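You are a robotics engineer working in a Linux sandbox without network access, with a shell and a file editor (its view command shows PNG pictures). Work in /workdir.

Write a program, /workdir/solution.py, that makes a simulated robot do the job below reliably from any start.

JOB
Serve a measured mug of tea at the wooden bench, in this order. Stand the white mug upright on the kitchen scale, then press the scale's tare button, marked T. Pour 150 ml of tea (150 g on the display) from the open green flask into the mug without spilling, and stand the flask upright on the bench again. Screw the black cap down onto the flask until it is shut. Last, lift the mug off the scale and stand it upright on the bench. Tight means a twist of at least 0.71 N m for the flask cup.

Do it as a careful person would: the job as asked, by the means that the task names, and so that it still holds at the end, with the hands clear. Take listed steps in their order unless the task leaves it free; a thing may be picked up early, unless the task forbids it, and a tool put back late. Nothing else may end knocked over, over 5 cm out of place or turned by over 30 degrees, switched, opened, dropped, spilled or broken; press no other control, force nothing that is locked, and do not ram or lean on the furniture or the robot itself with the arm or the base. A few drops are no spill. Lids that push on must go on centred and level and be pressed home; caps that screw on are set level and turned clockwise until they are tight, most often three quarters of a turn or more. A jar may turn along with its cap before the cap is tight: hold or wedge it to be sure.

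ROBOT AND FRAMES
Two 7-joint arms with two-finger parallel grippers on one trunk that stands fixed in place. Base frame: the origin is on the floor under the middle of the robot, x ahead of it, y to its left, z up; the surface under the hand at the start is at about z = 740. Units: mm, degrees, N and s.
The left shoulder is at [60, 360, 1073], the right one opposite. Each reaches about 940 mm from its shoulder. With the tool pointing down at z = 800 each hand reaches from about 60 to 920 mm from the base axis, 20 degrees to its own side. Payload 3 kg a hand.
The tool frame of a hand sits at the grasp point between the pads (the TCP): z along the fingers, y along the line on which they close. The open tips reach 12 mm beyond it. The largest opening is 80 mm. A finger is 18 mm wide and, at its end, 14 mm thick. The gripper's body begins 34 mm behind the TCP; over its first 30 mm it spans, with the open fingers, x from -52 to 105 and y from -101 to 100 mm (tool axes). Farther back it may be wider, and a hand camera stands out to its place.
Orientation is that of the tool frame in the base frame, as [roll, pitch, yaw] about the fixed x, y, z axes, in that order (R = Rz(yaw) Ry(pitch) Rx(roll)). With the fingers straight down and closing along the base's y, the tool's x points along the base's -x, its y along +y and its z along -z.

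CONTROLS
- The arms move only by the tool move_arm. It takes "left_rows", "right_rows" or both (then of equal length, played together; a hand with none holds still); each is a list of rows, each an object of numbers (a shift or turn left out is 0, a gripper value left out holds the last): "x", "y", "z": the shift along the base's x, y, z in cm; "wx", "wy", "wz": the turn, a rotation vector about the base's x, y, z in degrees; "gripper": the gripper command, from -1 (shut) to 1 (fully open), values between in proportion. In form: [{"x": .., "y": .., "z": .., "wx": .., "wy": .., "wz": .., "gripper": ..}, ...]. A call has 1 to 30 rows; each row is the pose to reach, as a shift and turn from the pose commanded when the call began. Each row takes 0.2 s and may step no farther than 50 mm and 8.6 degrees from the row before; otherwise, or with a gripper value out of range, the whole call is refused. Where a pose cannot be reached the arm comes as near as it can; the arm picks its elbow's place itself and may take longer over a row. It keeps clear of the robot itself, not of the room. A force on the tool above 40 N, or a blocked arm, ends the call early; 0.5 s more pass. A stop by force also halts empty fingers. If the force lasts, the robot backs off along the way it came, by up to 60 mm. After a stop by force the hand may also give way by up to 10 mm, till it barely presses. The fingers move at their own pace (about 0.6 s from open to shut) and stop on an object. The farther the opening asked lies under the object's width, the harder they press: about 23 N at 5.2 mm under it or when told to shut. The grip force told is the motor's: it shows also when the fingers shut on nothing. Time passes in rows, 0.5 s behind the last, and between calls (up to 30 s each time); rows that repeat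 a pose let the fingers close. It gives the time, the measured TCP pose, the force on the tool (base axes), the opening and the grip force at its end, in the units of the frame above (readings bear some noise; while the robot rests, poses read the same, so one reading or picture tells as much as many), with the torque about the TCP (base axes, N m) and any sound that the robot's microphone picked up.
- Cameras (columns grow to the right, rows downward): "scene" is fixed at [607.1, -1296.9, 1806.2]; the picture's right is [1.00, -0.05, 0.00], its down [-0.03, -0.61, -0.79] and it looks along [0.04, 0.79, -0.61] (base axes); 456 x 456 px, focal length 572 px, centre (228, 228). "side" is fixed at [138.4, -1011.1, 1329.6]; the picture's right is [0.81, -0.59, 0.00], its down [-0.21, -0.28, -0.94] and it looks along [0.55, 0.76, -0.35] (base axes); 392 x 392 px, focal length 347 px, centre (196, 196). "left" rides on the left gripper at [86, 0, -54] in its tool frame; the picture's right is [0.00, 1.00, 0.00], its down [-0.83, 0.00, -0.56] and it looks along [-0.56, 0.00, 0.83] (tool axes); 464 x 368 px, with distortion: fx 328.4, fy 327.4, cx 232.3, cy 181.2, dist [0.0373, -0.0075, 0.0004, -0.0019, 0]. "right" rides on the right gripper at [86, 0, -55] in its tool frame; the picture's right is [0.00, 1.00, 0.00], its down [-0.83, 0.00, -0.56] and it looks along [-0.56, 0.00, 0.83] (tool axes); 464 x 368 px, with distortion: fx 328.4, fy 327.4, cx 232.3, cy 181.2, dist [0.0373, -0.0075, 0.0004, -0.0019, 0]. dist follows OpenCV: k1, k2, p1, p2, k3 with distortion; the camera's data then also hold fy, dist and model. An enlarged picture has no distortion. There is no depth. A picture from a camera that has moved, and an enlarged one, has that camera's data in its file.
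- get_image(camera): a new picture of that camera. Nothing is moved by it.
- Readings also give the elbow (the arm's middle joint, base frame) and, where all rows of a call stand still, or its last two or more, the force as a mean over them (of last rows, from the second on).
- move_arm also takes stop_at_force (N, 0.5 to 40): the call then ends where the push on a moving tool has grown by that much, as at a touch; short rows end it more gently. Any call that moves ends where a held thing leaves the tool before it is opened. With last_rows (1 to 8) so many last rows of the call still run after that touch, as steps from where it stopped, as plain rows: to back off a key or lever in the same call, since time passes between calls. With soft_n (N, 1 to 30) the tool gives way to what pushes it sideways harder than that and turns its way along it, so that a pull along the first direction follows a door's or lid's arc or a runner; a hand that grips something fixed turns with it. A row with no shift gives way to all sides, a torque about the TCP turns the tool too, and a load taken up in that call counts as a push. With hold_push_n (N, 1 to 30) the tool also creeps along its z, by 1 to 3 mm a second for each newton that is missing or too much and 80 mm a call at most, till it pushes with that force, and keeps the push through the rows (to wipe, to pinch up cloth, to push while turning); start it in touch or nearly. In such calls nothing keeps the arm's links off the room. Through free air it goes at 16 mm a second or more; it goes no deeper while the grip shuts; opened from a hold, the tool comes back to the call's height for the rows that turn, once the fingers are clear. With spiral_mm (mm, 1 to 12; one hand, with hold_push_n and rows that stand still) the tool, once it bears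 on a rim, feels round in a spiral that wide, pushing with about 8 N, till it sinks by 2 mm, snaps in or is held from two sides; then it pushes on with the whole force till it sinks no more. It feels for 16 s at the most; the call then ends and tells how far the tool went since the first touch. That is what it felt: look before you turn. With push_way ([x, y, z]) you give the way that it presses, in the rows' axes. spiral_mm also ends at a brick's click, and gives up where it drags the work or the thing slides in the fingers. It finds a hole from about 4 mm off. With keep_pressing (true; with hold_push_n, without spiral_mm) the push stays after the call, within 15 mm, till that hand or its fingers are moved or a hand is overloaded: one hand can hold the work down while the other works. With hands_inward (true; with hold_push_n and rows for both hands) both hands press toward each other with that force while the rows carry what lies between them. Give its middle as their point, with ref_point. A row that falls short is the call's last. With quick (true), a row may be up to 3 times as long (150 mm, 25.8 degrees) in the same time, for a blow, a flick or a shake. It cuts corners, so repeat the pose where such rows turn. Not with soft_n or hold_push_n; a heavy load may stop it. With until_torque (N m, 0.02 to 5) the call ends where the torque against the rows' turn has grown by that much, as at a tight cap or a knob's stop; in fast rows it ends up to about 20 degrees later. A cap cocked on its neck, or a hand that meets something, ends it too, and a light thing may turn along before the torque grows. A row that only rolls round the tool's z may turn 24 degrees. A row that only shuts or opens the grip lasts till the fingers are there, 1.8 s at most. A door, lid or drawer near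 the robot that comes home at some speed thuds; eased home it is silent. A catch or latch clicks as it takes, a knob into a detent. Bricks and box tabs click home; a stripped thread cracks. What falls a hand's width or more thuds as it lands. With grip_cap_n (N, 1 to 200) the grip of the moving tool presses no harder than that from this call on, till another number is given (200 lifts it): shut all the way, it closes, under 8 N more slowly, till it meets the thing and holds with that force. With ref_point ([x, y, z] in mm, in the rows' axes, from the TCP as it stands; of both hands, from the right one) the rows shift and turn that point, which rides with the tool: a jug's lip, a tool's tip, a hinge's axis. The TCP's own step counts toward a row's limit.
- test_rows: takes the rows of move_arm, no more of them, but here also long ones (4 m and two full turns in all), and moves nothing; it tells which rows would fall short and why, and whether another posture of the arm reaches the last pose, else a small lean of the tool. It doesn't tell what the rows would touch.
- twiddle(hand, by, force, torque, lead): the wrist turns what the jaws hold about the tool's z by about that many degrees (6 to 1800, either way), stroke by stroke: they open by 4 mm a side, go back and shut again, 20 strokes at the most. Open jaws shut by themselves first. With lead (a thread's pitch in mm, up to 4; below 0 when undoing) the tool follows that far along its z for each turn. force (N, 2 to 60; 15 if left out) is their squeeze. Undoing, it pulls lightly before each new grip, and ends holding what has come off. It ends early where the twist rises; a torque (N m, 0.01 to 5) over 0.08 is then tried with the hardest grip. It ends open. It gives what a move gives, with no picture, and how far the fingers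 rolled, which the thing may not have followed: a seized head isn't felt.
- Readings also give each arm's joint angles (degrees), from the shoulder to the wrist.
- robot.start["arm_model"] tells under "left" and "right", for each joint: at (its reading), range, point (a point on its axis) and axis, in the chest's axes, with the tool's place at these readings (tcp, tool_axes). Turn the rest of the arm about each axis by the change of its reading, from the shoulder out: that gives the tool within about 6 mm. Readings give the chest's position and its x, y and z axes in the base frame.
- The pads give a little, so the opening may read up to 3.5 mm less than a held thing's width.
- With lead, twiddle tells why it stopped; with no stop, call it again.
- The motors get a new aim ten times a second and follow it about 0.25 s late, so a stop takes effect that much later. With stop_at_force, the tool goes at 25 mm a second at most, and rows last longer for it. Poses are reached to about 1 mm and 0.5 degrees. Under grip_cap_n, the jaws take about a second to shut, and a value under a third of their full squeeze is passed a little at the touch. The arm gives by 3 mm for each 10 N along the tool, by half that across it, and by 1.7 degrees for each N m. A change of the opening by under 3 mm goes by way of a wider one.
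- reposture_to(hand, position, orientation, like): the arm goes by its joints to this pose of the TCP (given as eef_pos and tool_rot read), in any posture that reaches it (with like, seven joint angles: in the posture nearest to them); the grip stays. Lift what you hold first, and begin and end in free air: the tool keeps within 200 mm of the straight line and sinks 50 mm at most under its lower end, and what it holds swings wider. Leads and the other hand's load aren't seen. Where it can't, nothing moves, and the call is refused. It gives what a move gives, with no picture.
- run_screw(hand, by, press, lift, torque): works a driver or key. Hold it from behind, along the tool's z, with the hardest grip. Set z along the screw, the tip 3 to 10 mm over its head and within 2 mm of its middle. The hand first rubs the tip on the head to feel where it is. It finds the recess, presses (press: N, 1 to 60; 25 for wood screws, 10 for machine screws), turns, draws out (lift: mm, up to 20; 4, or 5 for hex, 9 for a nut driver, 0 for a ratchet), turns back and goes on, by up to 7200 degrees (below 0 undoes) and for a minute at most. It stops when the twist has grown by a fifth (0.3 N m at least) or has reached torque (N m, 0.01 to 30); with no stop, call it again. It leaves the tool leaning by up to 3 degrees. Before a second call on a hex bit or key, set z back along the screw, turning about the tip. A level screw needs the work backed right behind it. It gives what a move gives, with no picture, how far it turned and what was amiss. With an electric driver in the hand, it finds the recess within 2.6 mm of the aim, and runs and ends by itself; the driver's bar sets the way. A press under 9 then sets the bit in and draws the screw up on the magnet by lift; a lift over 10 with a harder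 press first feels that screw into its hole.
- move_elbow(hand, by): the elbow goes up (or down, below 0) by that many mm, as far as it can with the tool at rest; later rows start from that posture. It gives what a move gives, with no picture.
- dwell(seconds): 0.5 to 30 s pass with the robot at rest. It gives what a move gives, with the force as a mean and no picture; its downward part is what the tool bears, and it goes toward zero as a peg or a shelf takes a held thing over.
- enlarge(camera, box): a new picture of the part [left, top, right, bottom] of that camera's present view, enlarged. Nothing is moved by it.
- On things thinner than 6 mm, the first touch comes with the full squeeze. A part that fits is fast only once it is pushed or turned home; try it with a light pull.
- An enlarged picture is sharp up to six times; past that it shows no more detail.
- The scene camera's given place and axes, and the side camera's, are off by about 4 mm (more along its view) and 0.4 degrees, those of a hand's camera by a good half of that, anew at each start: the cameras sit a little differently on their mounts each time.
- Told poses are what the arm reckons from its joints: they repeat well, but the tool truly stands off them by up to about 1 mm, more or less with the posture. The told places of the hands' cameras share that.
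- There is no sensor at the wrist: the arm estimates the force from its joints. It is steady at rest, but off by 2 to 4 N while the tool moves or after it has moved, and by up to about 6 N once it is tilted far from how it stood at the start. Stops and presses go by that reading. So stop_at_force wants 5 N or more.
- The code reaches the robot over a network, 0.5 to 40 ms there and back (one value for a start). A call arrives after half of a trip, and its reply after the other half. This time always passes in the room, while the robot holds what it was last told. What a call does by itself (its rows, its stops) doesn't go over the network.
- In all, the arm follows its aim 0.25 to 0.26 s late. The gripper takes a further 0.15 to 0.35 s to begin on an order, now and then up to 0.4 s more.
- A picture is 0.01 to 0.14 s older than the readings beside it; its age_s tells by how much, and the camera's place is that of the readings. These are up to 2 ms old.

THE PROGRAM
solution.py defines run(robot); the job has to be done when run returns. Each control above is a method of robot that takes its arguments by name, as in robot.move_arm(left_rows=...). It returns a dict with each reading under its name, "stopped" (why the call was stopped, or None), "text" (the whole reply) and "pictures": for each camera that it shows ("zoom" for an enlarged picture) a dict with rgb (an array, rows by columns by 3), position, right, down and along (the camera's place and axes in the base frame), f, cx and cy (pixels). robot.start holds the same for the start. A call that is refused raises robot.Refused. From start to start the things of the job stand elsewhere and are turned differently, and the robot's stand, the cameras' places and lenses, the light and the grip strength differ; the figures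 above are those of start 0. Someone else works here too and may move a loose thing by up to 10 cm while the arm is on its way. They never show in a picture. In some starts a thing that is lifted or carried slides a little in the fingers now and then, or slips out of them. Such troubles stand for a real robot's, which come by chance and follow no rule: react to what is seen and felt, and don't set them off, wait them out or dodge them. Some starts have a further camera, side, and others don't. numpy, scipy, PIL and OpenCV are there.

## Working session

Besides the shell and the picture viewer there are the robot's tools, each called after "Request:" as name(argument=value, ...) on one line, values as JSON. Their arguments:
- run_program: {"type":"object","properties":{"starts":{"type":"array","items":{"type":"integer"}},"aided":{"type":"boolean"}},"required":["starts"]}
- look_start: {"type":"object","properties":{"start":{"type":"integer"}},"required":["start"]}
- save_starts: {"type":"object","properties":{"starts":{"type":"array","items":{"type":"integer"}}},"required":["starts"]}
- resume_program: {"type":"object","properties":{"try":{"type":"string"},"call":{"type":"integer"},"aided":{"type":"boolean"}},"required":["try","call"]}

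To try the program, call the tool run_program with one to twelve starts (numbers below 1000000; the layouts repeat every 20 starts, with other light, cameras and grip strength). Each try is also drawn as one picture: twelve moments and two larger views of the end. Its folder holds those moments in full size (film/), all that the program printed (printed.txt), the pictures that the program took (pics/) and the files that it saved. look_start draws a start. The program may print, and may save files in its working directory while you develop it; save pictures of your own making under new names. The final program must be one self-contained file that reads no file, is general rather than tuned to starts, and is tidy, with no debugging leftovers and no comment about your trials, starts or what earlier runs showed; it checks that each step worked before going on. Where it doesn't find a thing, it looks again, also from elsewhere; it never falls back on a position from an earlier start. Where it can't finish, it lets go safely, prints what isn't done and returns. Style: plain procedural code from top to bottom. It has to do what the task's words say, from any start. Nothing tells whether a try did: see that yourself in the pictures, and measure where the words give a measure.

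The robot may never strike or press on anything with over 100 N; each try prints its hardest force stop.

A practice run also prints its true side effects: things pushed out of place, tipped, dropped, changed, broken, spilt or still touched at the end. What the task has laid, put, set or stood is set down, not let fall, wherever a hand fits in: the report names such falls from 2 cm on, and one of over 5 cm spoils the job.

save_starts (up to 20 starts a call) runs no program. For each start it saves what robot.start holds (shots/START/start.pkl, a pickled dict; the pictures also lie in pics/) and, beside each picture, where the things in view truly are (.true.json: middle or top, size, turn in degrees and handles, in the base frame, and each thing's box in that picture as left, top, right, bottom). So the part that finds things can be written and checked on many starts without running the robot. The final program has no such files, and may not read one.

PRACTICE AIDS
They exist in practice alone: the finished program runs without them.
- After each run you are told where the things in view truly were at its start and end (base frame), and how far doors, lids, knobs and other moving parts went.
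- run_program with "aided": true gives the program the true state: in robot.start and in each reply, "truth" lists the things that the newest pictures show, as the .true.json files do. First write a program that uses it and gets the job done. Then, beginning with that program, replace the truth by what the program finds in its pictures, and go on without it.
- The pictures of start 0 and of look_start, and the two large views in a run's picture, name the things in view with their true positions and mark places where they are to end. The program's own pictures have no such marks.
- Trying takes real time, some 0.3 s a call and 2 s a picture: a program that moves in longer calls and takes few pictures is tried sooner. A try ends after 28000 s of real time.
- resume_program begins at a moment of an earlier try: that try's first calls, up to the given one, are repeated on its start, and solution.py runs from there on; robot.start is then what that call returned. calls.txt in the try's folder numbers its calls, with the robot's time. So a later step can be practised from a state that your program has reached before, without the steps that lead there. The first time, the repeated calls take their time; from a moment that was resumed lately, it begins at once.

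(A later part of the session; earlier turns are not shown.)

```bash
cd /workdir; cat src/c_see.py
```

```text
# ---------------------------------------------------------------- seeing

def project(picture, points):
    offset = points - picture['position']
    depth = np.maximum(offset @ picture['along'], 1.0)
    x, y = offset @ picture['right'] / depth, offset @ picture['down'] / depth
    k1, k2, p1, p2 = picture.get('dist', np.zeros(4))[:4]
    r = np.minimum(x * x + y * y, 2.0)
    gain = 1 + k1 * r + k2 * r * r + 2 * p1 * y + 2 * p2 * x
    return np.stack([picture['cx'] + picture['f'] * (x * gain + p2 * r),
                     picture['cy'] + picture.get('fy', picture['f']) * (y * gain + p1 * r)], -1) - 0.5


def sample(image, pixels):
    """The image at these pixels; not a number outside it."""
    at = np.resize(np.clip(pixels, -9, 9999).astype(np.float32), (pixels.size // 1000 + 1, 500, 2))
    values = cv2.remap(image, at, None, cv2.INTER_LINEAR, borderValue=(np.nan,) * 4)
    return np.resize(values, pixels.shape[:-1] + image.shape[2:])


def blur(image, by):
    return cv2.GaussianBlur(image.astype(np.float32), (0, 0), by)


def ramp(values, zero, one):
    return np.clip((values - zero) / (one - zero), 0, 1)


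def see(robot, camera):
    """A new picture, with maps of its edges and colours, and without the hand's own fingers."""
    picture = dict(call(robot.get_image, camera=camera)['pictures'][camera])
    red, green, blue = blur(picture['rgb'], 0.8).transpose(2, 0, 1)
    light = red + green + blue + 30
    warm, green = blur((red - blue) / light, 0.7), blur((green - (red + blue) / 2) / light, 0.7)
    split = cv2.threshold(np.uint8(255 * ramp(warm, -0.1, 0.2)), 0, 1, cv2.THRESH_OTSU)[0] * 0.3 / 255 - 0.1
    wood, leaf = ramp(warm, split - 0.02, split + 0.02), ramp(green, 0.025, 0.06)
    shade = np.log(light / np.median(light[warm > split]))
    grey = (1 - wood) * (1 - leaf)
    picture['tone'] = np.dstack([shade, 4 * warm, 4 * green])
    white, black = grey * ramp(shade, -0.5, 0.1), (1 - wood / 2) * (1 - leaf) * ramp(shade, 0.4, 0)
    picture['colour'] = dict(bench=wood, flask=leaf, neck=leaf, scale=grey, mug=white, handle=white, cap=black)
    across, down = (cv2.Sobel(picture['tone'], -1, k, 1 - k, scale=1 / 8) for k in (1, 0))
    xx, yy, xy = (blur((a * b).sum(2), 1.2) for a, b in ((across, across), (down, down), (across, down)))
    picture['grain'] = np.dstack([xx - yy, 2 * xy]) / (xx + yy + 4e-4)[..., None]
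    if camera in HANDS:
        place, turn = pose_of(camera)
        gap = state[camera + '_grip_width'] / 2
        if camera not in mounts:
            mounts[camera] = find_mount(picture, place, turn)
        picture['position'] = place + turn.apply(mounts[camera])
        for side in (1, -1):
            finger = grid((-12, 13), (side * (gap - 3), side * (gap + 32)), (-34, 13))
            hide(picture, place + turn.apply(finger))
    return picture


def hide(picture, points):
    """Blank the part of the picture that a body with these corners covers."""
    hull = cv2.convexHull(np.clip(project(picture, points), -4000, 4000).astype(np.int32))
    covered = cv2.fillConvexPoly(np.zeros(picture['rgb'].shape[:2], np.uint8), hull, 1) > 0
    picture['grain'][covered] = picture['tone'][covered] = np.nan


def hide_round(pictures, foot, height):
    ring = foot + 42 * toward(np.arange(0, 360, 30))
    for picture in pictures:
        hide(picture, np.vstack([ring, ring + height * UP]))


def contour(picture, name, feet, turn, count=24):
    """The edges that a thing shows from each foot, as the starts and ends of short strokes."""
    parts = np.linspace(0, 1, count // 3 + 1)
    if name == 'handle':
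        lines = [turned(HANDLE, turn)]
    elif name in ('scale', 'panel'):
        middle, half = (PLATE, PLATE_HALF) if name == 'scale' else (DISPLAY, DISPLAY_HALF)
        corners = turned(middle + np.c_[half * [[1, 1], [1, -1], [-1, -1], [-1, 1], [1, 1]], np.zeros(5)], turn)
        lines = [a + np.outer(0.1 + 0.8 * parts, b - a) for a, b in zip(corners, corners[1:])]
        if name == 'panel':
            lines.append(turned(BUTTON + 9 * toward(np.linspace(0, 360, count)), turn))
    else:
        (r0, h0), (r1, h1) = SHAPE[name]
        eye = picture['position'] - feet[:, None]
        widened = r0 + (r1 - r0) * (eye[..., 2] - h0) / (h1 - h0)
        edge = np.degrees(np.arccos(np.clip(widened / np.hypot(eye[..., 0], eye[..., 1] + 1e-6), -1, 1)))
        ring, radii, heights = np.linspace(0, 360, count + 1), r0 + (r1 - r0) * parts, h0 + (h1 - h0) * parts
        lines = [(-ring, r1, h1), (edge * (1 - 2 * parts), r0, h0), (-edge, radii, heights),
                 (edge, radii[::-1], heights[::-1])] + ([(ring, BORE[name], h1)] if name in BORE else [])
        lines = [toward(bearing(eye) + angle) * np.c_[radius] + np.c_[height] * UP for angle, radius, height in lines]
    lines = [feet[:, None] + line for line in lines]
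    return np.hstack([line[:, :-1] for line in lines]), np.hstack([line[:, 1:] for line in lines])


def strokes(picture, starts, ends):
    """Middles, outward normals and lengths of strokes in the picture."""
    a, b = project(picture, starts), project(picture, ends)
    length = np.linalg.norm(b - a, axis=-1) + 1e-6
    return (a + b) / 2, (b - a)[..., ::-1] * [1, -1] / length[..., None], length


def likeness(pictures, name, feet, turn):
    """How well the thing's contour from each foot lies along edges with its colour inside, from 0 to 1."""
    totals = 0
    for picture in pictures:
        middle, normal, length = strokes(picture, *contour(picture, name, feet, turn))
        grain, x, y = sample(picture['grain'], middle), normal[..., 0], normal[..., 1]
        along = grain[..., 0] * (x * x - y * y) + grain[..., 1] * 2 * x * y
        inside = sample(picture['colour'][name], middle - 2.5 * normal * (name != 'handle'))
        if name == 'flask':
            inside -= 0.7 * sample(picture['colour'][name], middle + 3.5 * normal)
        length = np.minimum(length, 30)
        weight = length * np.isfinite(along + inside) / length.sum(1, keepdims=True)
        totals = totals + np.nansum([weight * along, weight * inside, weight], axis=2)
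    along, inside, _ = totals / (np.maximum(totals[2], 0.45) + 0.05)
    return (0.15 + 0.85 * along) * inside + (name == 'handle') * 0.3 * np.maximum(1 - totals[2], 0)


def search(pictures, name, feet, turns=(0,)):
    """The best likeness among the feet and turns, with its foot and turn."""
    scores = np.array([likeness(pictures, name, feet, turn) for turn in turns])
    return scores.max(), feet[scores.max(0).argmax()], turns[scores.max(1).argmax()]


def snap(picture, starts, ends, ways, reach):
    """The shift along the given ways that lays the strokes on the edges within so many pixels."""
    middle, normal, length = strokes(picture, starts, ends)
    offsets = np.arange(-reach, reach + 0.1, 0.25)
    line = middle[:, None] + normal[:, None] * offsets[:, None]
    step = np.linalg.norm(sample(picture['tone'], line + normal[:, None])
                          - sample(picture['tone'], line - normal[:, None]), axis=-1)
    seen = length * np.isfinite(step).all(1)
    step = np.nan_to_num(step) * (1 - 0.4 * (offsets / reach) ** 2)
    found, trust = offsets[step.argmax(1)], seen * ramp(step.max(1), 0.015, 0.1)
    effect = np.stack([((strokes(picture, starts + way, ends + way)[0] - middle) * normal).sum(1) for way in ways], 1)
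    weight = trust
    for spread in (reach, reach / 2, 1.5, 1, 1):
        steps = np.linalg.solve(effect.T @ (effect * weight[:, None]) + np.eye(len(ways)), effect.T @ (weight * found))
        weight = trust / (1 + ((found - effect @ steps) / spread) ** 2) ** 2
    return steps @ ways


def find_mount(picture, place, turn):
    """The true place of a hand's camera in the tool frame, from where the open fingers appear."""
    lines = [place + turn.apply(np.linspace(a, b, 16)[::s] * [1, s, 1]) for a, b in FINGER_EDGES for s in (1, -1)]
    starts, ends = np.vstack([line[:-1] for line in lines]), np.vstack([line[1:] for line in lines])
    shifts = grid(*[range(-7, 8)] * 3)[:, None]
    middle, normal, _ = strokes(picture, starts + shifts, ends + shifts)
    step = sample(picture['tone'], middle + 1.5 * normal) - sample(picture['tone'], middle - 1.5 * normal)
    shift = shifts[np.nansum(np.sqrt(np.maximum(step[..., 0], 0)), 1).argmax(), 0]
    for reach in (4, 2.5):
        shift = shift + snap(picture, starts + shift, ends + shift, np.eye(3), reach)
    return turn.inv().apply(picture['position'] - shift - place)


def look_down(robot, shift):
    for hand in HANDS:
        if np.linalg.norm(pose_of(hand)[0] - lookout(hand, shift)[0]) > 25:
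            glide_on(robot, hand, lookout(hand, shift))
    return [see(robot, hand) for hand in HANDS]


def find_bench(pictures):
    xs, ys = np.arange(200, 1200, 5), np.arange(-800, 800, 5)
    wood = np.any([sample(p['colour']['bench'], project(p, grid(xs, ys, [BENCH]))) > 0.5 for p in pictures], 0)
    wood = wood.reshape(len(xs), len(ys))
    xs, ys = xs[wood.sum(1) > 60], ys[wood.sum(0) > 30]
    if len(xs) > 40 and len(ys) > 80:
        world['bench'] = np.array([xs[0], ys[0]]) + 15, np.array([xs[-1], ys[-1]]) - 15


def find_handle(pictures, foot):
    hide_round(pictures, foot, 95)
    world['handle'] = search(pictures, 'handle', foot[None], range(0, 360, 5))[2]


def find(pictures, name):
    """Search the whole bench for a thing and note its place. Returns whether it is there."""
    low, high = world['bench']
    feet = grid(range(low[0] - 30, high[0], 6), range(low[1], high[1], 6), [PAN if name == 'scale' else BENCH])
    if name in ('mug', 'cap'):
        feet[off_scale(feet) == 0, 2] = PAN
    score, foot, turn = search(pictures, name, feet, range(-21, 22, 7) if name == 'scale' else [0])
    if score < SURE[name]:
        return False
    if name == 'scale':
        world['scale turn'] = turn
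    if name == 'mug' and (foot[2] == BENCH or 'handle' not in world):
        find_handle(pictures, foot)
    if name == 'flask' and is_capped():
        world['cap'] = foot + SHUT * UP
    world[name] = foot
    return True


def survey(robot, *names):
    """Find the things from above, or all of them if none is named; for a missing one, look from elsewhere too."""
    missing, pictures = list(names or ('flask', 'scale', 'mug', 'cap')), []
    if 'cap' in missing and is_capped():
        missing.remove('cap')
    for shift in ((0, 0), (-90, 140), (60, -140), (-90, -140), (60, 140)):
        pictures += look_down(robot, shift)
        if 'bench' not in world:
            find_bench(pictures)
        for name, height in (('flask', 265), ('scale', 0), ('mug', 95), ('cap', 0)):
            if name in missing:
                if 'bench' not in world or not find(pictures, name):
                    break
                missing.remove(name)
            if height:
                hide_round(pictures, world[name], height)
        if not missing:
            return
    raise Trouble('the %s cannot be found' % missing[0])


def measure(picture, name, feet, ways):
    """The exact foot of a thing that is near one of the feet."""
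    score, foot, turn = search([picture], name, feet, [world['scale turn']])
    if name == 'scale':
        score, foot, turn = search([picture], name, foot + grid(*[range(-6, 7, 2)] * 2, [0]), turn + np.array([-3.5, 0, 3.5]))
        world['scale turn'] = turn
    for reach in (6, 3, 3):
        starts, ends = contour(picture, 'panel' if name == 'scale' else name, foot[None], turn, 72)
        foot = foot + snap(picture, starts[0], ends[0], ways, reach)
    if max(score, likeness([picture], name, foot[None], turn)[0]) < 0.75 * SURE[name]:
        raise Trouble('the %s is not to be seen where it should be' % name)
    return foot


def confirm(picture, name):
    """Measure a standing thing from near by; if it has been moved, the step has to begin anew."""
    thing = 'flask' if name == 'neck' else name
    foot = measure(picture, name, world[thing] + grid(*[range(-104, 105, 2)] * 2, [0]), np.eye(3)[:2])
    if apart(foot, world[thing]) > 18:
        raise Trouble('the %s has moved by %.0f mm' % (thing, apart(foot, world[thing])))
    world[thing] = foot


def is_capped():
    return 'cap' in world and world['cap'][2] > PAN


def is_on_pan():
    return apart(world['mug'], world['scale']) < 34


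def read_display(robot):
    """The grams on the display, or None if it shows anything else."""
    zoom = call(robot.enlarge, camera='right', box=world['display box'])['pictures']['zoom']
    place, turn = pose_of('right')
    flat = on_scale(DISPLAY + grid(np.arange(20, -20, -0.25), np.arange(38, -38, -0.25), [0])).reshape(160, 304, 3)
    flat = np.nan_to_num(sample(blur(zoom['rgb'], 0.7), project(dict(zoom, position=place + turn.apply(mounts['right'])), flat)))
    x, y = cv2.minMaxLoc(cv2.blur(2 * flat[..., 1] - flat[..., 0] - flat[..., 2], (244, 98))[49:-49, 122:-122])[3]
    window = flat[y + 3:y + 94, x + 6:x + 238].mean(2)
    ink = 1 - window / np.maximum(cv2.blur(cv2.morphologyEx(window, cv2.MORPH_CLOSE, np.ones((25, 25))), (15, 15)), 1)
    ink = ramp(ink, 0, max(np.percentile(ink, 97), 0.1))
    text = ''
    for x, y, width, height, area in sorted(cv2.connectedComponentsWithStats(np.uint8(ink > 0.55))[2][1:].tolist()):
        if area > 80 and height < 20:
            text += '-'
        elif area > 80:
            for part in np.array_split(ink[y:y + height, x:x + width], max(round(width / height / 0.8), 1), axis=1):
                shades = 9 * cv2.resize(part, (6, 9), interpolation=cv2.INTER_AREA).ravel()
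                miss, sign = min((np.std(shades - [int(c) for c in rows if c != ' ']), sign) for sign, rows in SIGNS.items())
                text += sign if miss < 1.5 else '?'
    return int(text[:-1]) if re.fullmatch(r'-?\d+g', text) else None
```

```bash
cd /workdir; cat src/d_plan.py src/e_job.py
```

```text
# ---------------------------------------------------------------- grips and places

def rim_pose(foot, heading, side, lean):
    """Fingers astride the mug's wall, on the left (side 1) or right (side -1) of the heading."""
    along = toward(heading) * (5 * np.sin(np.radians(lean)))[..., None]
    return above((foot + 37 * toward(heading + 90 * side) - along, tool(heading, lean)), RIM_GRIP + lean / 8)


def body_pose(foot, heading, height):
    """Level fingers round the flask's body."""
    return foot + height * UP - 5 * toward(heading), level(heading)


def pour_pose(tip, heading, foot_rise, hand_rise):
    """The flask tipped toward the mug, with its lip over the mug once the tea can reach it."""
    turn = level(heading, tip)
    lip = turn.apply([MOUTH - POUR_GRIP, 25, 5])
    place = world['mug'] + toward(heading + 90) * (14 + np.interp(tip, [0, 30, 50, 60], [115, 50, 10, 0])) - lip
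    for_foot = 27 + POUR_GRIP * np.cos(np.radians(tip)) + 38 * np.sin(np.radians(tip)) + foot_rise
    place[..., 2] = PAN + np.maximum(np.maximum(for_foot, 127 + hand_rise), 122 - lip[..., 2])
    return place, turn


def button_pose(heading, lean):
    """The lowest edge of the shut fingers on the tare button."""
    turn = tool(heading, lean)
    edge = np.stack(np.broadcast_arrays(np.minimum(lean, 7), 0, 12), -1)
    return on_scale(BUTTON) - turn.apply(edge), turn


def plan_mug(spots, spot_costs):
    """How to take the mug and where to set it down: heading, side, lean, spot and heading there."""
    index, first, side, lean, second = grid(range(len(spots)), range(-80, 81, 20), (1, -1),
                                            (0, 10, 20, 28, 36), range(-45, 46, 15)).T
    goals = spots[index.astype(int)]
    cost = spot_costs[index.astype(int)] + (lean / 15) ** 2 + (first / 60) ** 2 + (second / 45) ** 2
    first += bearing(world['mug'] - shoulder('right'))
    second += bearing(goals - shoulder('right'))
    cost += 4 * np.maximum(60 - abs(wrap(world['handle'] - first - 90 * side)), 0)
    to_button = wrap(world['handle'] + second - first - bearing(on_scale(BUTTON) - goals))
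    cost += (goals[:, 2] > BENCH) * 8 * np.maximum(1 - abs(to_button) / 70, 0)
    take, put = rim_pose(world['mug'], first, side, lean), rim_pose(goals, second, side, lean)
    taking, joints = strain('right', [back(take, 70), take], DOWN_POSTURE, ('mug',), 36)
    putting, _ = strain('right', [above(take, 45), above(put, 30)], joints, ('mug', 'handle'), 36, MUG_LOAD, parts=3)
    best = cheapest(cost + 0.5 * taking + putting, 'carry the mug')
    return first[best], side[best], lean[best], goals[best], second[best]


def plan_press():
    heading, lean = grid(range(-30, 91, 15), range(10, 51, 8)).T
    press = button_pose(heading, lean)
    cost, _ = strain('right', [above(press, 60), press], DOWN_POSTURE, gap=0)
    best = cheapest(cost + (lean / 25) ** 2, 'press the tare button')
    return heading[best], lean[best]


def plan_watch(attempt):
    """A view of the display from the front right, out of the left arm's way and of the window's glare."""
    heading, elevation, distance = grid((30, 45, 60, 75), (44, 52, 60), (320, 380, 440)).T
    pose = view(on_scale(DISPLAY), heading, elevation, distance)
    cost, _ = strain('right', [pose], DOWN_POSTURE)
    wanted = (45, 30, 60)[attempt % 3]
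    best = cheapest(cost + ((heading - wanted) / 10) ** 2 + ((elevation - 52) / 6) ** 2 + ((distance - 380) / 50) ** 2,
                    'watch the display')
    return pose[0][best], pose[1][best]


def body_costs(hand, feet, slant, height):
    """Cost and heading of gripping the flask at each foot, slanting inward from the line to the shoulder."""
    heading = bearing(feet - shoulder(hand)) + SIDE[hand] * slant
    pose = body_pose(feet, heading, height)
    start, _ = solve(hand, ready(hand), LEVEL_POSTURE[None], 30)
    route = [above(back(pose, 95), 130), back(pose, 95), pose]
    cost, _ = strain(hand, route, start, ('flask',), alone=True)
    return cost + ((slant - 40) / 20) ** 2, heading


def plan_body_grip(hand, height):
    cost, heading = body_costs(hand, world['flask'], np.arange(-20, 111, 5.0), height)
    return heading[cheapest(cost, 'grip the flask')]


def plan_pour():
    """The hand's heading while it pours, and how far the flask's foot and the hand must rise to clear the cap."""
    styles = grid(range(-6, 25, 6), (0, 25, 50), (0, 12, 25, 40))
    route = [pour_pose(tip, *styles.T) for tip in (0, 30, 60, 90)]
    cost, _ = strain('left', route, joints_of('left'), ('flask', 'mug', 'handle'), 74, FLASK_LOAD, parts=3, alone=True)
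    return styles[cheapest(cost + (((styles - [16, 0, 0]) / [8, 30, 10]) ** 2).sum(1), 'pour')]


def plan_stand():
    """A place for the flask where the right hand can steady it and the left can put the cap on."""
    spots = grid(range(440, 781, 20), range(-100, 341, 20), [BENCH])
    room = spot_room(spots, ('flask',))
    spots, room = spots[room > 55], room[room > 55]
    slants = np.arange(20, 81, 15.0)
    feet, slant = np.repeat(spots, len(slants), 0), np.tile(slants, len(spots))
    leaving, heading = body_costs('left', feet, slant, POUR_GRIP)
    holding, _ = body_costs('right', feet, slant, HOLD_GRIP)
    capping, _ = strain('left', [(spots + 330 * UP, tool(bearing(spots - shoulder('left'))))], DOWN_POSTURE,
                        ('flask',), alone=True)
    from_cap = off_line(world['cap'], spots, spots - [300, 0, 0])
    from_mug_arm = off_line(spots, shoulder('right'), world['mug'])
    cost = (holding.reshape(len(spots), -1).min(1) + capping + (np.maximum(90 - room, 0) / 15) ** 2
            + (np.maximum(230 - from_cap, 0) / 20) ** 2 + (np.maximum(260 - from_mug_arm, 0) / 30) ** 2
            + apart(spots, pose_of('left')[0]) / 200)
    best = cheapest(np.repeat(cost, len(slants)) + leaving, 'stand the flask')
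    return feet[best], heading[best]


def plan_cap():
    slant = np.arange(-90, 91, 15.0)
    heading = bearing(world['cap'] - shoulder('left')) + slant
    pose = world['cap'] + CAP_GRIP * UP + 0 * toward(heading), tool(heading)
    cost, _ = strain('left', [above(pose, 100), pose], DOWN_POSTURE, ('cap',))
    return heading[cheapest(cost + (slant / 50) ** 2, 'take the cap')]


def bench_spots():
    """Some free places for the mug, near the scale and toward the right arm, with their costs."""
    spots = grid(range(400, 861, 40), range(-600, 1, 40), [BENCH])
    cost = ((np.maximum(130 - spot_room(spots, ('mug', 'handle')), 0) / 6) ** 2 + apart(spots, world['mug']) / 100
            + (np.maximum(abs(apart(spots, shoulder('right')) - 630) - 80, 0) / 30) ** 2)
    order = cost.argsort()[:3]
    return spots[order], cost[order]


def pan_spots():
    """The middle of the pan and places a little nearer, for a scale at the end of the arm's reach."""
    nearer = np.array([0.0, 12, 24])
    return world['scale'] - np.outer(nearer, toward(bearing(world['scale'] - shoulder('right')))), (nearer / 9) ** 2


# ---------------------------------------------------------------- handling

def take(robot, hand, name, pose, widths):
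    """Ease the open fingers round the thing and shut them; the opening tells whether it is there."""
    if glide(robot, hand, pose, step=5, stop_at_force=8) and np.linalg.norm(pose_of(hand)[0] - pose[0]) > 4:
        raise Trouble('the fingers met the %s on their way in' % name)
    width = grip(robot, hand, -1)
    if not widths[0] < width < widths[1]:
        raise Trouble('the grip on the %s is %.0f mm wide' % (name, width))


def lift(robot, hand, name, pose, by):
    held[hand] = name, pose
    move(robot, hand, above(pose, by), step=12)


def set_down(robot, hand, pose):
    """Lower the load until it stands, let go and draw the fingers clear."""
    height = np.inf
    while height - pose_of(hand)[0][2] > 4 and pose_of(hand)[0][2] > pose[0][2] + 3:
        height = pose_of(hand)[0][2]
        if not glide(robot, hand, above(pose, -10), step=4, stop_at_force=6):
            raise Trouble('nothing bears the ' + held[hand][0])
    let_go(robot, hand)


def let_go(robot, hand):
    astride = state[hand + '_grip_width'] < 40
    grip(robot, hand, -0.1 if astride else 1)
    held.pop(hand, None)
    glide_on(robot, hand, back(pose_of(hand), 80), step=14)


def carry_mug(robot, spots):
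    """Pinch the mug's wall with the right hand and stand the mug on the best of the spots."""
    heading, side, lean, goal, goal_heading = plan_mug(*spots)
    travel(robot, 'right', back(rim_pose(world['mug'], heading, side, lean), 85), gripper=1)
    picture = see(robot, 'right')
    confirm(picture, 'mug')
    if world['mug'][2] == BENCH:
        find_handle([picture], world['mug'])
    if abs(wrap(world['handle'] - heading - 90 * side)) < 35:
        raise Trouble('the handle is in the way')
    move(robot, 'right', back(rim_pose(world['mug'], heading, side, lean), 42), step=15, gripper=-0.1)
    confirm(see(robot, 'right'), 'mug')
    pinch, put = rim_pose(world['mug'], heading, side, lean), rim_pose(goal, goal_heading, side, lean)
    move(robot, 'right', back(pinch, 36))
    take(robot, 'right', 'mug', pinch, (2, 12))
    lift(robot, 'right', 'mug', pinch, PAN + 25 - world['mug'][2])
    move(robot, 'right', above(put, PAN + 25 - goal[2]), step=18, turn=4, within=1.5)
    set_down(robot, 'right', put)
    world['mug'], world['handle'] = goal, world['handle'] + goal_heading - heading
    grip(robot, 'right', 1)
    confirm(see(robot, 'right'), 'mug')


def grip_flask(robot, hand, height):
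    """Close level fingers round the standing flask, looking again as they near it."""
    heading = plan_body_grip(hand, height)
    swing(robot, hand, ready(hand), LEVEL_POSTURE)
    travel(robot, hand, back(body_pose(world['flask'], heading, height), 100), gripper=1)
    confirm(see(robot, hand), 'flask')
    move(robot, hand, back(body_pose(world['flask'], heading, height), 55), step=15, within=1)
    confirm(see(robot, hand), 'flask')
    pose = body_pose(world['flask'], heading, height)
    move(robot, hand, back(pose, 45), within=0.6)
    take(robot, hand, 'flask', pose, (70, 78))
    return pose


def stand_flask(robot):
    foot, heading = plan_stand()
    pose = body_pose(foot, heading, POUR_GRIP)
    travel(robot, 'left', above(pose, 45), FLASK_LOAD, ('flask',), step=18, turn=3)
    set_down(robot, 'left', pose)
    world['flask'] = foot
    confirm(see(robot, 'left'), 'flask')
    park(robot, 'left')


def watch_display(robot):
    """Aim the right camera at the scale, see that the mug is on it, and return what the display shows."""
    for attempt in range(3):
        travel(robot, 'right', plan_watch(attempt), gripper=1)
        picture = see(robot, 'right')
        confirm(picture, 'scale')
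        confirm(picture, 'mug')
        if not is_on_pan():
            raise Trouble('the mug is off the pan')
        world['display box'] = (np.tile(project(picture, on_scale(DISPLAY)), 2) + [-60, -48, 60, 48]).astype(int).tolist()
        grams = read_display(robot)
        if grams is not None:
            return grams
    raise Trouble('the display cannot be read')


def steady_reading(robot):
    grams = None
    for _ in range(6):
        call(robot.dwell, seconds=0.5)
        before, grams = grams, read_display(robot)
        if grams is not None and grams == before:
            return grams
    raise Trouble('the display does not settle')


def run_tea(robot, style, tip, grams):
    """Tip the flask on in small steps so that the flow eases off toward the portion. Returns the last tip."""
    goal, most = (PORTION - 3, 0.3) if grams > PORTION / 2 else (PORTION + 3, 0.8)
    clock, rate, step, unread = state['clock'], 0.0, 0.0, 0
    while grams + 0.7 * rate < goal and unread < 2:
        wanted = np.clip((goal - grams) / 4 - 2, 2, 10)
        step = np.clip(0.5 * (np.cbrt(wanted) - np.cbrt(rate)) + 0.023 * wanted - 0.4 * step, -1, most)
        step = 0 if unread else 1.5 if grams < 2 else step
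        if tip > 110:
            raise Trouble('the flask is empty at %d g' % grams)
        glide_on(robot, 'left', pour_pose(tip + step, *style), start=pour_pose(tip, *style))
        tip += step
        reading = read_display(robot)
        unread = unread + 1 if reading is None else 0
        if not unread:
            rate = 0.45 * rate + 0.55 * max(reading - grams, 0) / (state['clock'] - clock)
            grams, clock = reading, state['clock']
    return tip


def take_cap(robot):
    turn = tool(plan_cap())
    travel(robot, 'left', (world['cap'] + (CAP_GRIP + 88) * UP, turn))
    confirm(see(robot, 'left'), 'cap')
    move(robot, 'left', (world['cap'] + (CAP_GRIP + 42) * UP, turn), step=15, within=1)
    confirm(see(robot, 'left'), 'cap')
    pose = world['cap'] + CAP_GRIP * UP, turn
    move(robot, 'left', above(pose, 36), within=0.6)
    take(robot, 'left', 'cap', pose, (64, 77))
    lift(robot, 'left', 'cap', pose, 30)


def screw_on(robot, turn):
    """Lower the cap over the neck, by where it is seen to sit in the fingers, and start it on its thread."""
    foot = world['flask'] + (SHUT + 4) * UP
    travel(robot, 'left', (foot + (CAP_GRIP + 70) * UP, turn), CAP_LOAD, ('cap',), step=22, within=1)
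    place = pose_of('left')[0]
    near = place + turn.apply(grid(range(-12, 13, 2), [0], range(CAP_GRIP - 6, CAP_GRIP + 19, 2)))
    seat = place + foot - measure(see(robot, 'left'), 'cap', near, np.eye(3)), turn
    move(robot, 'left', above(seat, 58), step=6, within=0.5)
    glide(robot, 'left', above(seat, -6), step=4, stop_at_force=7)
    if pose_of('left')[0][2] > seat[0][2] + 25:
        call(robot.move_arm, left_rows=[{}] * 4, hold_push_n=10, spiral_mm=5)
    call(robot.move_arm, left_rows=[{}] * 6, hold_push_n=10)
    if pose_of('left')[0][2] > seat[0][2] + 12 or state['left_grip_width'] < 60:
        raise Trouble('the cap does not go over the neck')
    held.pop('left')
    world['cap'] = foot
    call(robot.move_arm, left_rows=[{'wz': 8.0 * k} for k in range(1, 6)], hold_push_n=8)
    call(robot.move_arm, left_rows=[{'wz': -8.0 * k} for k in range(1, 21)], hold_push_n=8, until_torque=TIGHT)


def tighten(robot):
    """Turn the cap on until the twist rises, and again with a fresh grip until it turns no farther."""
    for _ in range(5):
        reply = call(robot.twiddle, hand='left', by=720, force=23, torque=TIGHT, lead=3)
        if 'torque' in reply['stopped'] and abs(reply['fingers rolled']) < 20:
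            return
    raise Trouble('the cap does not get tight')


# ---------------------------------------------------------------- the steps

def first_look(robot):
    find_bench(look_down(robot, (0, 0)))
    survey(robot)


def mug_on_scale(robot):
    if not is_on_pan():
        carry_mug(robot, pan_spots())
    if watch_display(robot) < 50:
        raise Trouble('the scale does not bear the mug')


def tare(robot):
    if not is_on_pan():
        carry_mug(robot, pan_spots())
    watch_display(robot)
    heading, lean = plan_press()
    press = button_pose(heading, lean)
    travel(robot, 'right', above(press, 40), gripper=-1)
    move(robot, 'right', above(press, 12), step=10, within=1)
    glide(robot, 'right', above(press, -7), step=2, stop_at_force=6)
    move(robot, 'right', above(press, 60))
    watch_display(robot)
    if abs(steady_reading(robot)) > 1:
        raise Trouble('the display is not at zero')
    park(robot, 'right')


def pour(robot):
    if world.get('tea', 0) >= ENOUGH:
        return
    if not is_on_pan():
        carry_mug(robot, pan_spots())
        park(robot, 'right')
    survey(robot, 'flask', 'cap')
    lift(robot, 'left', 'flask', grip_flask(robot, 'left', POUR_GRIP), 45)
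    style = plan_pour()
    travel(robot, 'left', pour_pose(0, *style), FLASK_LOAD, ('flask',), step=18, turn=3)
    world['flask'] = pose_of('left')[0] - POUR_GRIP * UP
    grams = watch_display(robot)
    see(robot, 'left')
    tip = 60
    try:
        for angle in (20, 40, tip):
            move(robot, 'left', pour_pose(angle, *style), step=15, turn=4)
        see(robot, 'left')
        for _ in range(5):
            if grams >= ENOUGH:
                break
            move(robot, 'left', pour_pose(tip, *style), turn=0.7)
            tip = run_tea(robot, style, tip, grams) - 1.5
            move(robot, 'left', pour_pose(tip - 4, *style))
            grams = steady_reading(robot)
            print('POURED', grams, tip)
    finally:
        for angle in (50, 25, 0):
            glide(robot, 'left', pour_pose(angle, *style), step=15, turn=4)
    see(robot, 'left')
    world['tea'] = steady_reading(robot)
    park(robot, 'right')
    stand_flask(robot)
    if world['tea'] < ENOUGH:
        raise Trouble('the mug holds %d g' % world['tea'])


def close_flask(robot):
    survey(robot, 'flask', 'cap')
    if body_costs('right', world['flask'], np.arange(0, 91, 15.0), HOLD_GRIP)[0].min() > 30:
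        lift(robot, 'left', 'flask', grip_flask(robot, 'left', POUR_GRIP), 45)
        stand_flask(robot)
    grip_flask(robot, 'right', HOLD_GRIP)
    turn = tool(bearing(world['flask'] - shoulder('left')))
    travel(robot, 'left', (world['flask'] + (MOUTH + 75) * UP, turn), gripper=1)
    if is_capped():
        confirm(see(robot, 'left'), 'cap')
        take(robot, 'left', 'cap', (world['cap'] + CAP_GRIP * UP, turn), (64, 77))
    else:
        confirm(see(robot, 'left'), 'neck')
        take_cap(robot)
        screw_on(robot, turn)
    tighten(robot)
    let_go(robot, 'left')
    foot = measure(see(robot, 'left'), 'cap', world['cap'] + grid(*[range(-8, 9, 2)] * 3), np.eye(3))
    print('CAP', foot - world['flask'])
    if abs(foot[2] - BENCH - SHUT) > 5:
        raise Trouble('the cap is not down')
    let_go(robot, 'right')
    park(robot, 'left')
    park(robot, 'right')


def mug_on_bench(robot):
    if world['mug'][2] > BENCH:
        carry_mug(robot, bench_spots())
    park(robot, 'right')
    survey(robot, 'mug')
    if world['mug'][2] > BENCH or off_scale(world['mug'][None]) < 40:
        raise Trouble('the mug is not clear of the scale')


def clear_hands(robot):
    """Set down what the hands hold where it was taken, and bring them up."""
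    for hand in HANDS:
        if hand in held and state[hand + '_grip_width'] > 2:
            name, home = held[hand]
            load = {'mug': MUG_LOAD, 'flask': FLASK_LOAD, 'cap': CAP_LOAD}[name]
            glide_on(robot, hand, above(pose_of(hand), 70 if name == 'cap' else 15), step=12)
            travel(robot, hand, above(home, 45), load, (name, 'handle'), step=18, turn=4)
            set_down(robot, hand, home)
        elif pose_of(hand)[0][2] < BENCH + 300:
            let_go(robot, hand)
        held.pop(hand, None)
    for hand in HANDS:
        park(robot, hand)


def run(robot):
    state.update(robot.start)
    steps = [(first_look, 'find the things'), (mug_on_scale, 'stand the mug on the scale'), (tare, 'tare the scale'),
             (pour, 'pour the tea'), (close_flask, 'screw the cap on'), (mug_on_bench, 'stand the mug on the bench')]
    for number, (step, aim) in enumerate(steps):
        for attempt in range(4):
            try:
                if attempt:
                    clear_hands(robot)
                    survey(robot)
                step(robot)
                break
            except (Trouble, robot.Refused) as trouble:
                print('While trying to %s: %s.' % (aim, trouble))
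        else:
            try:
                clear_hands(robot)
            except (Trouble, robot.Refused) as trouble:
                print('While letting go: %s.' % trouble)
            print('Not done: %s.' % '; '.join(aim for _, aim in steps[number:]))
            return
    print('Done: %d g of tea served, flask shut.' % world['tea'])
```

```bash
cd /workdir; cat src/z_dbg.py; cat pt.py data.py t6.py t2.py lg.sh ed.py; cat c1.py; ls runs; cat lay.py | head -30
```

```text
# ================= development wrapper
import pickle, sys as _sys, time as _time
LOGF = open('log.txt', 'w'); TRUTH = globals().get('TRUTH', {}); _PICS = []; _LAST = {}
_KEY = {'mug': 'mug', 'flask': 'vacuum flask', 'cap': 'flask cup'}
class _Spy:
    def __init__(s, r): s._r = r; s.start = r.start; s.Refused = r.Refused; s.n = 0; s.note(r.start)
    def note(s, r):
        T = {t['name']: t for t in r.get('truth', [])}; TRUTH.update(T); return T
    def __getattr__(s, name):
        f = getattr(s._r, name)
        def g(**kw):
            fr = _sys._getframe(1); st = []
            while fr and fr.f_code.co_name not in ('_run', 'run'):
                if fr.f_code.co_name not in ('call', 'glide', 'glide_on', 'see', 'g', '<lambda>', '<listcomp>', '<dictcomp>'): st.append(fr.f_code.co_name)
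                fr = fr.f_back
            r = f(**kw); s.n += 1; T = s.note(r); where = '/'.join(st[::-1])
            if name in ('get_image', 'enlarge'):
                _PICS.append(dict(n=s.n, pic=list(r['pictures'].values())[0] if name == 'get_image' or s.n % 4 == 0 else None, cam=kw['camera'], kind=name, where=where, truth=T, world=dict(world), shift=dict(mounts), held=list(held),
                                  state={k: v for k, v in state.items() if k.startswith(HANDS)}))
                if name == 'get_image': LOGF.write('%d pic %s %s\n' % (s.n, kw['camera'], where))
            else:
                h = kw.get('hand') or ('left' if 'left_rows' in kw else 'right'); fm = lambda v: ','.join('%.0f' % a for a in v)
                line = '%d %.0fs %s %s p=%s F=%s w=%.1f q=%s' % (s.n, r['clock'], where, h[0], fm(r[h + '_eef_pos']), fm(r[h + '_wrist_force']), r[h + '_grip_width'], fm(r[h + '_joint angles']))
                if h in held and _KEY[held[h][0]] in T:
                    t = T[_KEY[held[h][0]]]; R = Rotation.from_euler('xyz', r[h + '_tool_rot'], degrees=True)
                    line += ' IN=%s tilt=%s' % (fm(R.inv().apply(np.array(t['centre']) - r[h + '_eef_pos'])), t.get('tilt'))
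                for k, v in r.items():
                    if v and (k in ('stopped', 'heard') or not (k.startswith(('left_', 'right_', 'chest')) or 'joints allow' in k or k in ('text', 'clock', 'truth', 'pictures'))): line += ' [%s: %s]' % (k, str(v)[:150])
                line += ''.join(' {%s}' % l for l in r['text'].splitlines() if ':' not in l and l.strip())
                LOGF.write(line + '\n')
            for k, n in list(_KEY.items()) + [('scale', 'kitchen scale pan')]:
                if n in T:
                    p = np.array(T[n].get('centre', T[n].get('top')), float)
                    if k in _LAST and k not in [v[0] for v in held.values()] and np.linalg.norm(p - _LAST[k]) > 4: LOGF.write('   JUMP %s %s -> %s yaw %s tilt %s\n' % (k, _LAST[k], p, T[n].get('yaw'), T[n].get('tilt')))
                    _LAST[k] = p
            LOGF.flush(); return r
        return g
def _true(name):
    k = {'neck': 'flask'}.get(name, name); t = TRUTH.get(_KEY.get(k, 'kitchen scale pan'))
    if not t: return np.full(3, np.nan)
    p = np.array(t.get('centre', t.get('top')), float) - [0, 0, {'mug': 47, 'flask': 126, 'cap': 33}.get(k, 0)]
    return p - 19 * toward(t['yaw']) if k == 'mug' else p
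_measure, _search = measure, search; _S = {}
def search(pictures, name, feet, turns=(0,)):
    r = _search(pictures, name, feet, turns); _S[name] = r[0]
    if name == 'handle': LOGF.write('   HANDLE %s true %s s=%.2f\n' % (r[2], TRUTH.get('mug', {}).get('yaw'), r[0]))
    elif len(pictures) > 1: LOGF.write('   FIND %s s=%.2f %s e=%.0f\n' % (name, r[0], r[1], apart(r[1], _true(name))))
    return r
def measure(picture, name, feet, ways):
    try: f = _measure(picture, name, feet, ways)
    except Trouble: LOGF.write('   MEASURE %s failed s=%.2f\n' % (name, _S[name])); raise
    LOGF.write('   MEASURE %s s=%.2f %s e=%s\n' % (name, _S[name], f.round(1), (f - _true(name)).round(1))); return f
_read = read_display
def read_display(robot):
    g = _read(robot); LOGF.write('   read %s tip %.1f t %.1f\n' % (g, np.degrees(np.arccos(np.clip(pose_of("left")[1].as_matrix()[2, 0], -1, 1))), state['clock'])); return g
_run = run
def run(robot):
    import builtins
    def pr(*a):
        builtins.print(*a); LOGF.write('PRINT ' + ' '.join(map(str, a)) + '\n')
    globals()['print'] = pr
    try: _run(_Spy(robot))
    finally: pickle.dump(_PICS, open('pics.pkl', 'wb')); LOGF.close()
from data import *
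import time,sys
G={}
def load():
    G.clear(); exec(''.join(open('src/'+f).read() for f in('a_head.py','b_arm.py','c_see.py','d_plan.py')),G)
load()
class Fake:
    def __init__(s,*its): s.its={it['cam']:it for it in its}
    def get_image(s,camera):
        it=s.its[camera]; G['state'].update({k:v for k,v in it['state'].items() if k.startswith(camera)}); return {'pictures':{camera:it['pic']},'text':'','stopped':None}
def pic_of(it): return G['see'](Fake(it),it['cam'])
np.set_printoptions(precision=2,suppress=True,linewidth=200)
import pickle,glob,numpy as np
def u(d): return np.array([np.cos(np.radians(d)),np.sin(np.radians(d)),0])
def truths(T):
    o={}
    if 'mug' in T:
        t=T['mug']; p=np.array(t['centre'])-19*u(t['yaw']); p[2]-=47; o['mug']=p; o['handle']=t['yaw']
    if 'vacuum flask' in T: o['flask']=np.array(T['vacuum flask']['centre'])-[0,0,126]
    if 'flask cup' in T: o['cap']=np.array(T['flask cup']['centre'])-[0,0,33]
    if 'kitchen scale pan' in T: o['scale']=np.array(T['kitchen scale pan']['top'])
    elif 'kitchen scale' in T: o['scale']=np.array(T['kitchen scale']['centre'])+[18,0,9]
    if 'side bench' in T: o['bench']=np.array(T['side bench']['top'])
    return o
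def items(pat='runs/01[3-9]_*'):
    for d in sorted(glob.glob(pat)):
        try: P=pickle.load(open(d+'/pics.pkl','rb'))
        except Exception: continue
        for it in P:
            if it.get('pic') is not None: it['run']=d[5:]; it['T']=truths(it['truth']); yield it
from pt import *
import cv2
from PIL import Image
ims=[]
for s in(25,30):
  for h in('left','right'):
    L=[it for it in items('runs/014_start%d'%s) if it['kind']=='get_image' and it['cam']==h and it['state'][h+'_grip_width']>79]
    for k,it in enumerate(L[:7]):
        G['mounts'].clear(); p=pic_of(it); print(s,h,it['where'][:30].ljust(30),G['mounts'][h])
        if k==0:
            im=cv2.resize(p['rgb'],None,fx=3,fy=3,interpolation=cv2.INTER_CUBIC); pl,R=G['pose_of'](h)
            for a,b in G['FINGER_EDGES']:
                for q in(1,-1):
                    for x,y in G['project'](p,pl+R.apply(np.linspace(a,b,8)*[1,q,1])): cv2.circle(im,(int(x*3+1.5),int(y*3+1.5)),1,(255,0,0),-1)
            ims.append(im[780:])
Image.fromarray(np.vstack(ims[:4])).save('pics/m.png')
from pt import *
import c1
from scipy.spatial.transform import Rotation as R
out=[]
for s in range(20):
    S=pickle.load(open(f'shots/{s}/start.pkl','rb'))
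    for h in('left','right'):
        G['lens_shift'].clear(); p=pic_of(dict(cam=h,pic=S['pictures'][h],state={k:v for k,v in S.items()}))
        SEG=np.array([[[9,48,-4],[9,48,7.5]],[[7,47,-6],[-6,47,-6]]])+[2.16,0,-1.42]
        old=c1.fingers(c1.toolpic(S['pictures'][h],S,h),SEG)[0]
        out.append(np.r_[G['lens_shift'][h],G['lens_shift'][h]-old])
out=np.array(out); print(out.mean(0),out.std(0),abs(out).max(0))
for d in "$@"; do echo "== $d"; grep -a "JUMP\|{\|While\|Not done\|out of reach\|MISS" $d/log.txt | cut -c1-210; grep -a "read\|POURED" $d/log.txt | awk '/POURED/{printf "[%s] ",$3; next} $2!="'"'0g'"'" && $4>70 {gsub(/[g'"'"']/,"",$2); printf "%s@%s ",$2,$4}' | cut -c1-600; echo; grep -a "IN=" $d/log.txt | sed 's/^\([0-9]*\) [0-9]*s \([a-z_]*\).*IN=\([^ ]*\) tilt=\([0-9.]*\).*/\2 \3 \1/' | awk '{split($2,a,","); if($1!=p||(a[1]-x)^2+(a[2]-y)^2+(a[3]-z)^2>6){printf "%s%s#%s ",($1!=p?"| ":""),$2,$3; x=a[1];y=a[2];z=a[3]} p=$1}'; echo; done
def sub(f,*pairs):
    s=open('/workdir/src/'+f).read()
    for a,b in zip(pairs[::2],pairs[1::2]):
        assert s.count(a)==1,(f,a,s.count(a)); s=s.replace(a,b)
    open('/workdir/src/'+f,'w').write(s)
def redo(f,name,text):
    import re
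    s=open('/workdir/src/'+f).read()
    m=re.search(r'^def '+name+r'\(.*?(?=^\n\n|\Z)',s,re.S|re.M); assert m,name
    open('/workdir/src/'+f,'w').write(s[:m.start()]+text.lstrip('\n')+s[m.end():])
from vis0 import *; import pickle, sys
from PIL import Image
np.set_printoptions(precision=2,suppress=True,linewidth=200)
def toolpic(pic,S,h):
    p=np.array(S[h+'_eef_pos']); R=Rot.from_euler('xyz',S[h+'_tool_rot'],degrees=True).as_matrix()
    c=dict(pic); c['position']=R.T@(pic['position']-p)
    for k in('right','down','along'): c[k]=R.T@pic[k]
    return c
SEG=np.array([[[9,48,-4],[9,48,9]],[[7,47,-6],[-6,47,-6]]],float)
def fingers(c,SEG):
    P=[];N=[]
    for s in(1,-1):
        for a,b in SEG*[1,s,1]:
            P.append(np.linspace(a,b,20)); d=project(c,b)-project(c,a); n=np.array([d[1],-d[0]])/np.linalg.norm(d)
            N.append(np.tile(n*np.sign(n[0])*s,(20,1)))
    P=np.vstack(P);N=np.vstack(N); r=np.arange(-7,7.1,1)
    sh=sweep(c,P,N,grid(r,r,r),True)
    for reach in(4,2.5):
        x,q,res,w=snap(c,P+sh,N,np.eye(3),reach,True); sh=sh+x
    return sh,q,res,P+sh
if __name__=='__main__':
    out=[];RES=[];ims=[]
    for s in range(20):
        S=pickle.load(open(f'shots/{s}/start.pkl','rb'))
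        for h in('left','right'):
            c=toolpic(S['pictures'][h],S,h); sh,q,res,P=fingers(c,SEG); out.append(np.r_[sh,q]); RES.append(res)
            if s<4:
                im=cv2.resize(c['rgb'],None,fx=2,fy=2)
                for p in project(c,P): cv2.circle(im,(int(p[0]*2+1),int(p[1]*2+1)),1,(255,0,0),-1)
                ims.append(im[520:])
    out=np.array(out); print(out.reshape(-1,8)); print(out.mean(0),out.std(0)); print(np.median(RES,0).reshape(4,20)[:,::3]); print(np.std(RES,0).reshape(4,20)[:,::3])
    Image.fromarray(np.vstack(ims[:4])).save('pics/m.png')
002_start0
003_start0
004_start3
005_start0
006_start0
007_start0
008_start0
009_start0
010_start20
011_start20
012_start20
013_start21
013_start22
013_start23
013_start24
013_start25
013_start26
013_start27
013_start28
014_start25
014_start26
014_start29
014_start30
from kin import *
def layout(s):
    T=truth(s)
    c=lambda n:np.array(T[n].get('centre',T[n].get('top'))[:2]) if n in T else None
    y=T['mug']['yaw']
    return dict(bench=c('side bench'),pan=c('kitchen scale pan'),mug=c('mug')-19*np.array([np.cos(np.radians(y)),np.sin(np.radians(y))]),handle=y,flask=c('vacuum flask'),cap=c('flask cup') if 'flask cup' in T else c('side bench')+[-120,300])
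if __name__=='__main__':
  for s in range(20):
    d=pickle.load(open(f'shots/{s}/start.pkl','rb')); L=layout(s)
    print(s,{k:(np.round(v).astype(int).tolist()) for k,v in L.items()},'side' in d['pictures'],[int(v) for v in d['left_eef_pos']],[int(v) for v in d['right_eef_pos']])
```

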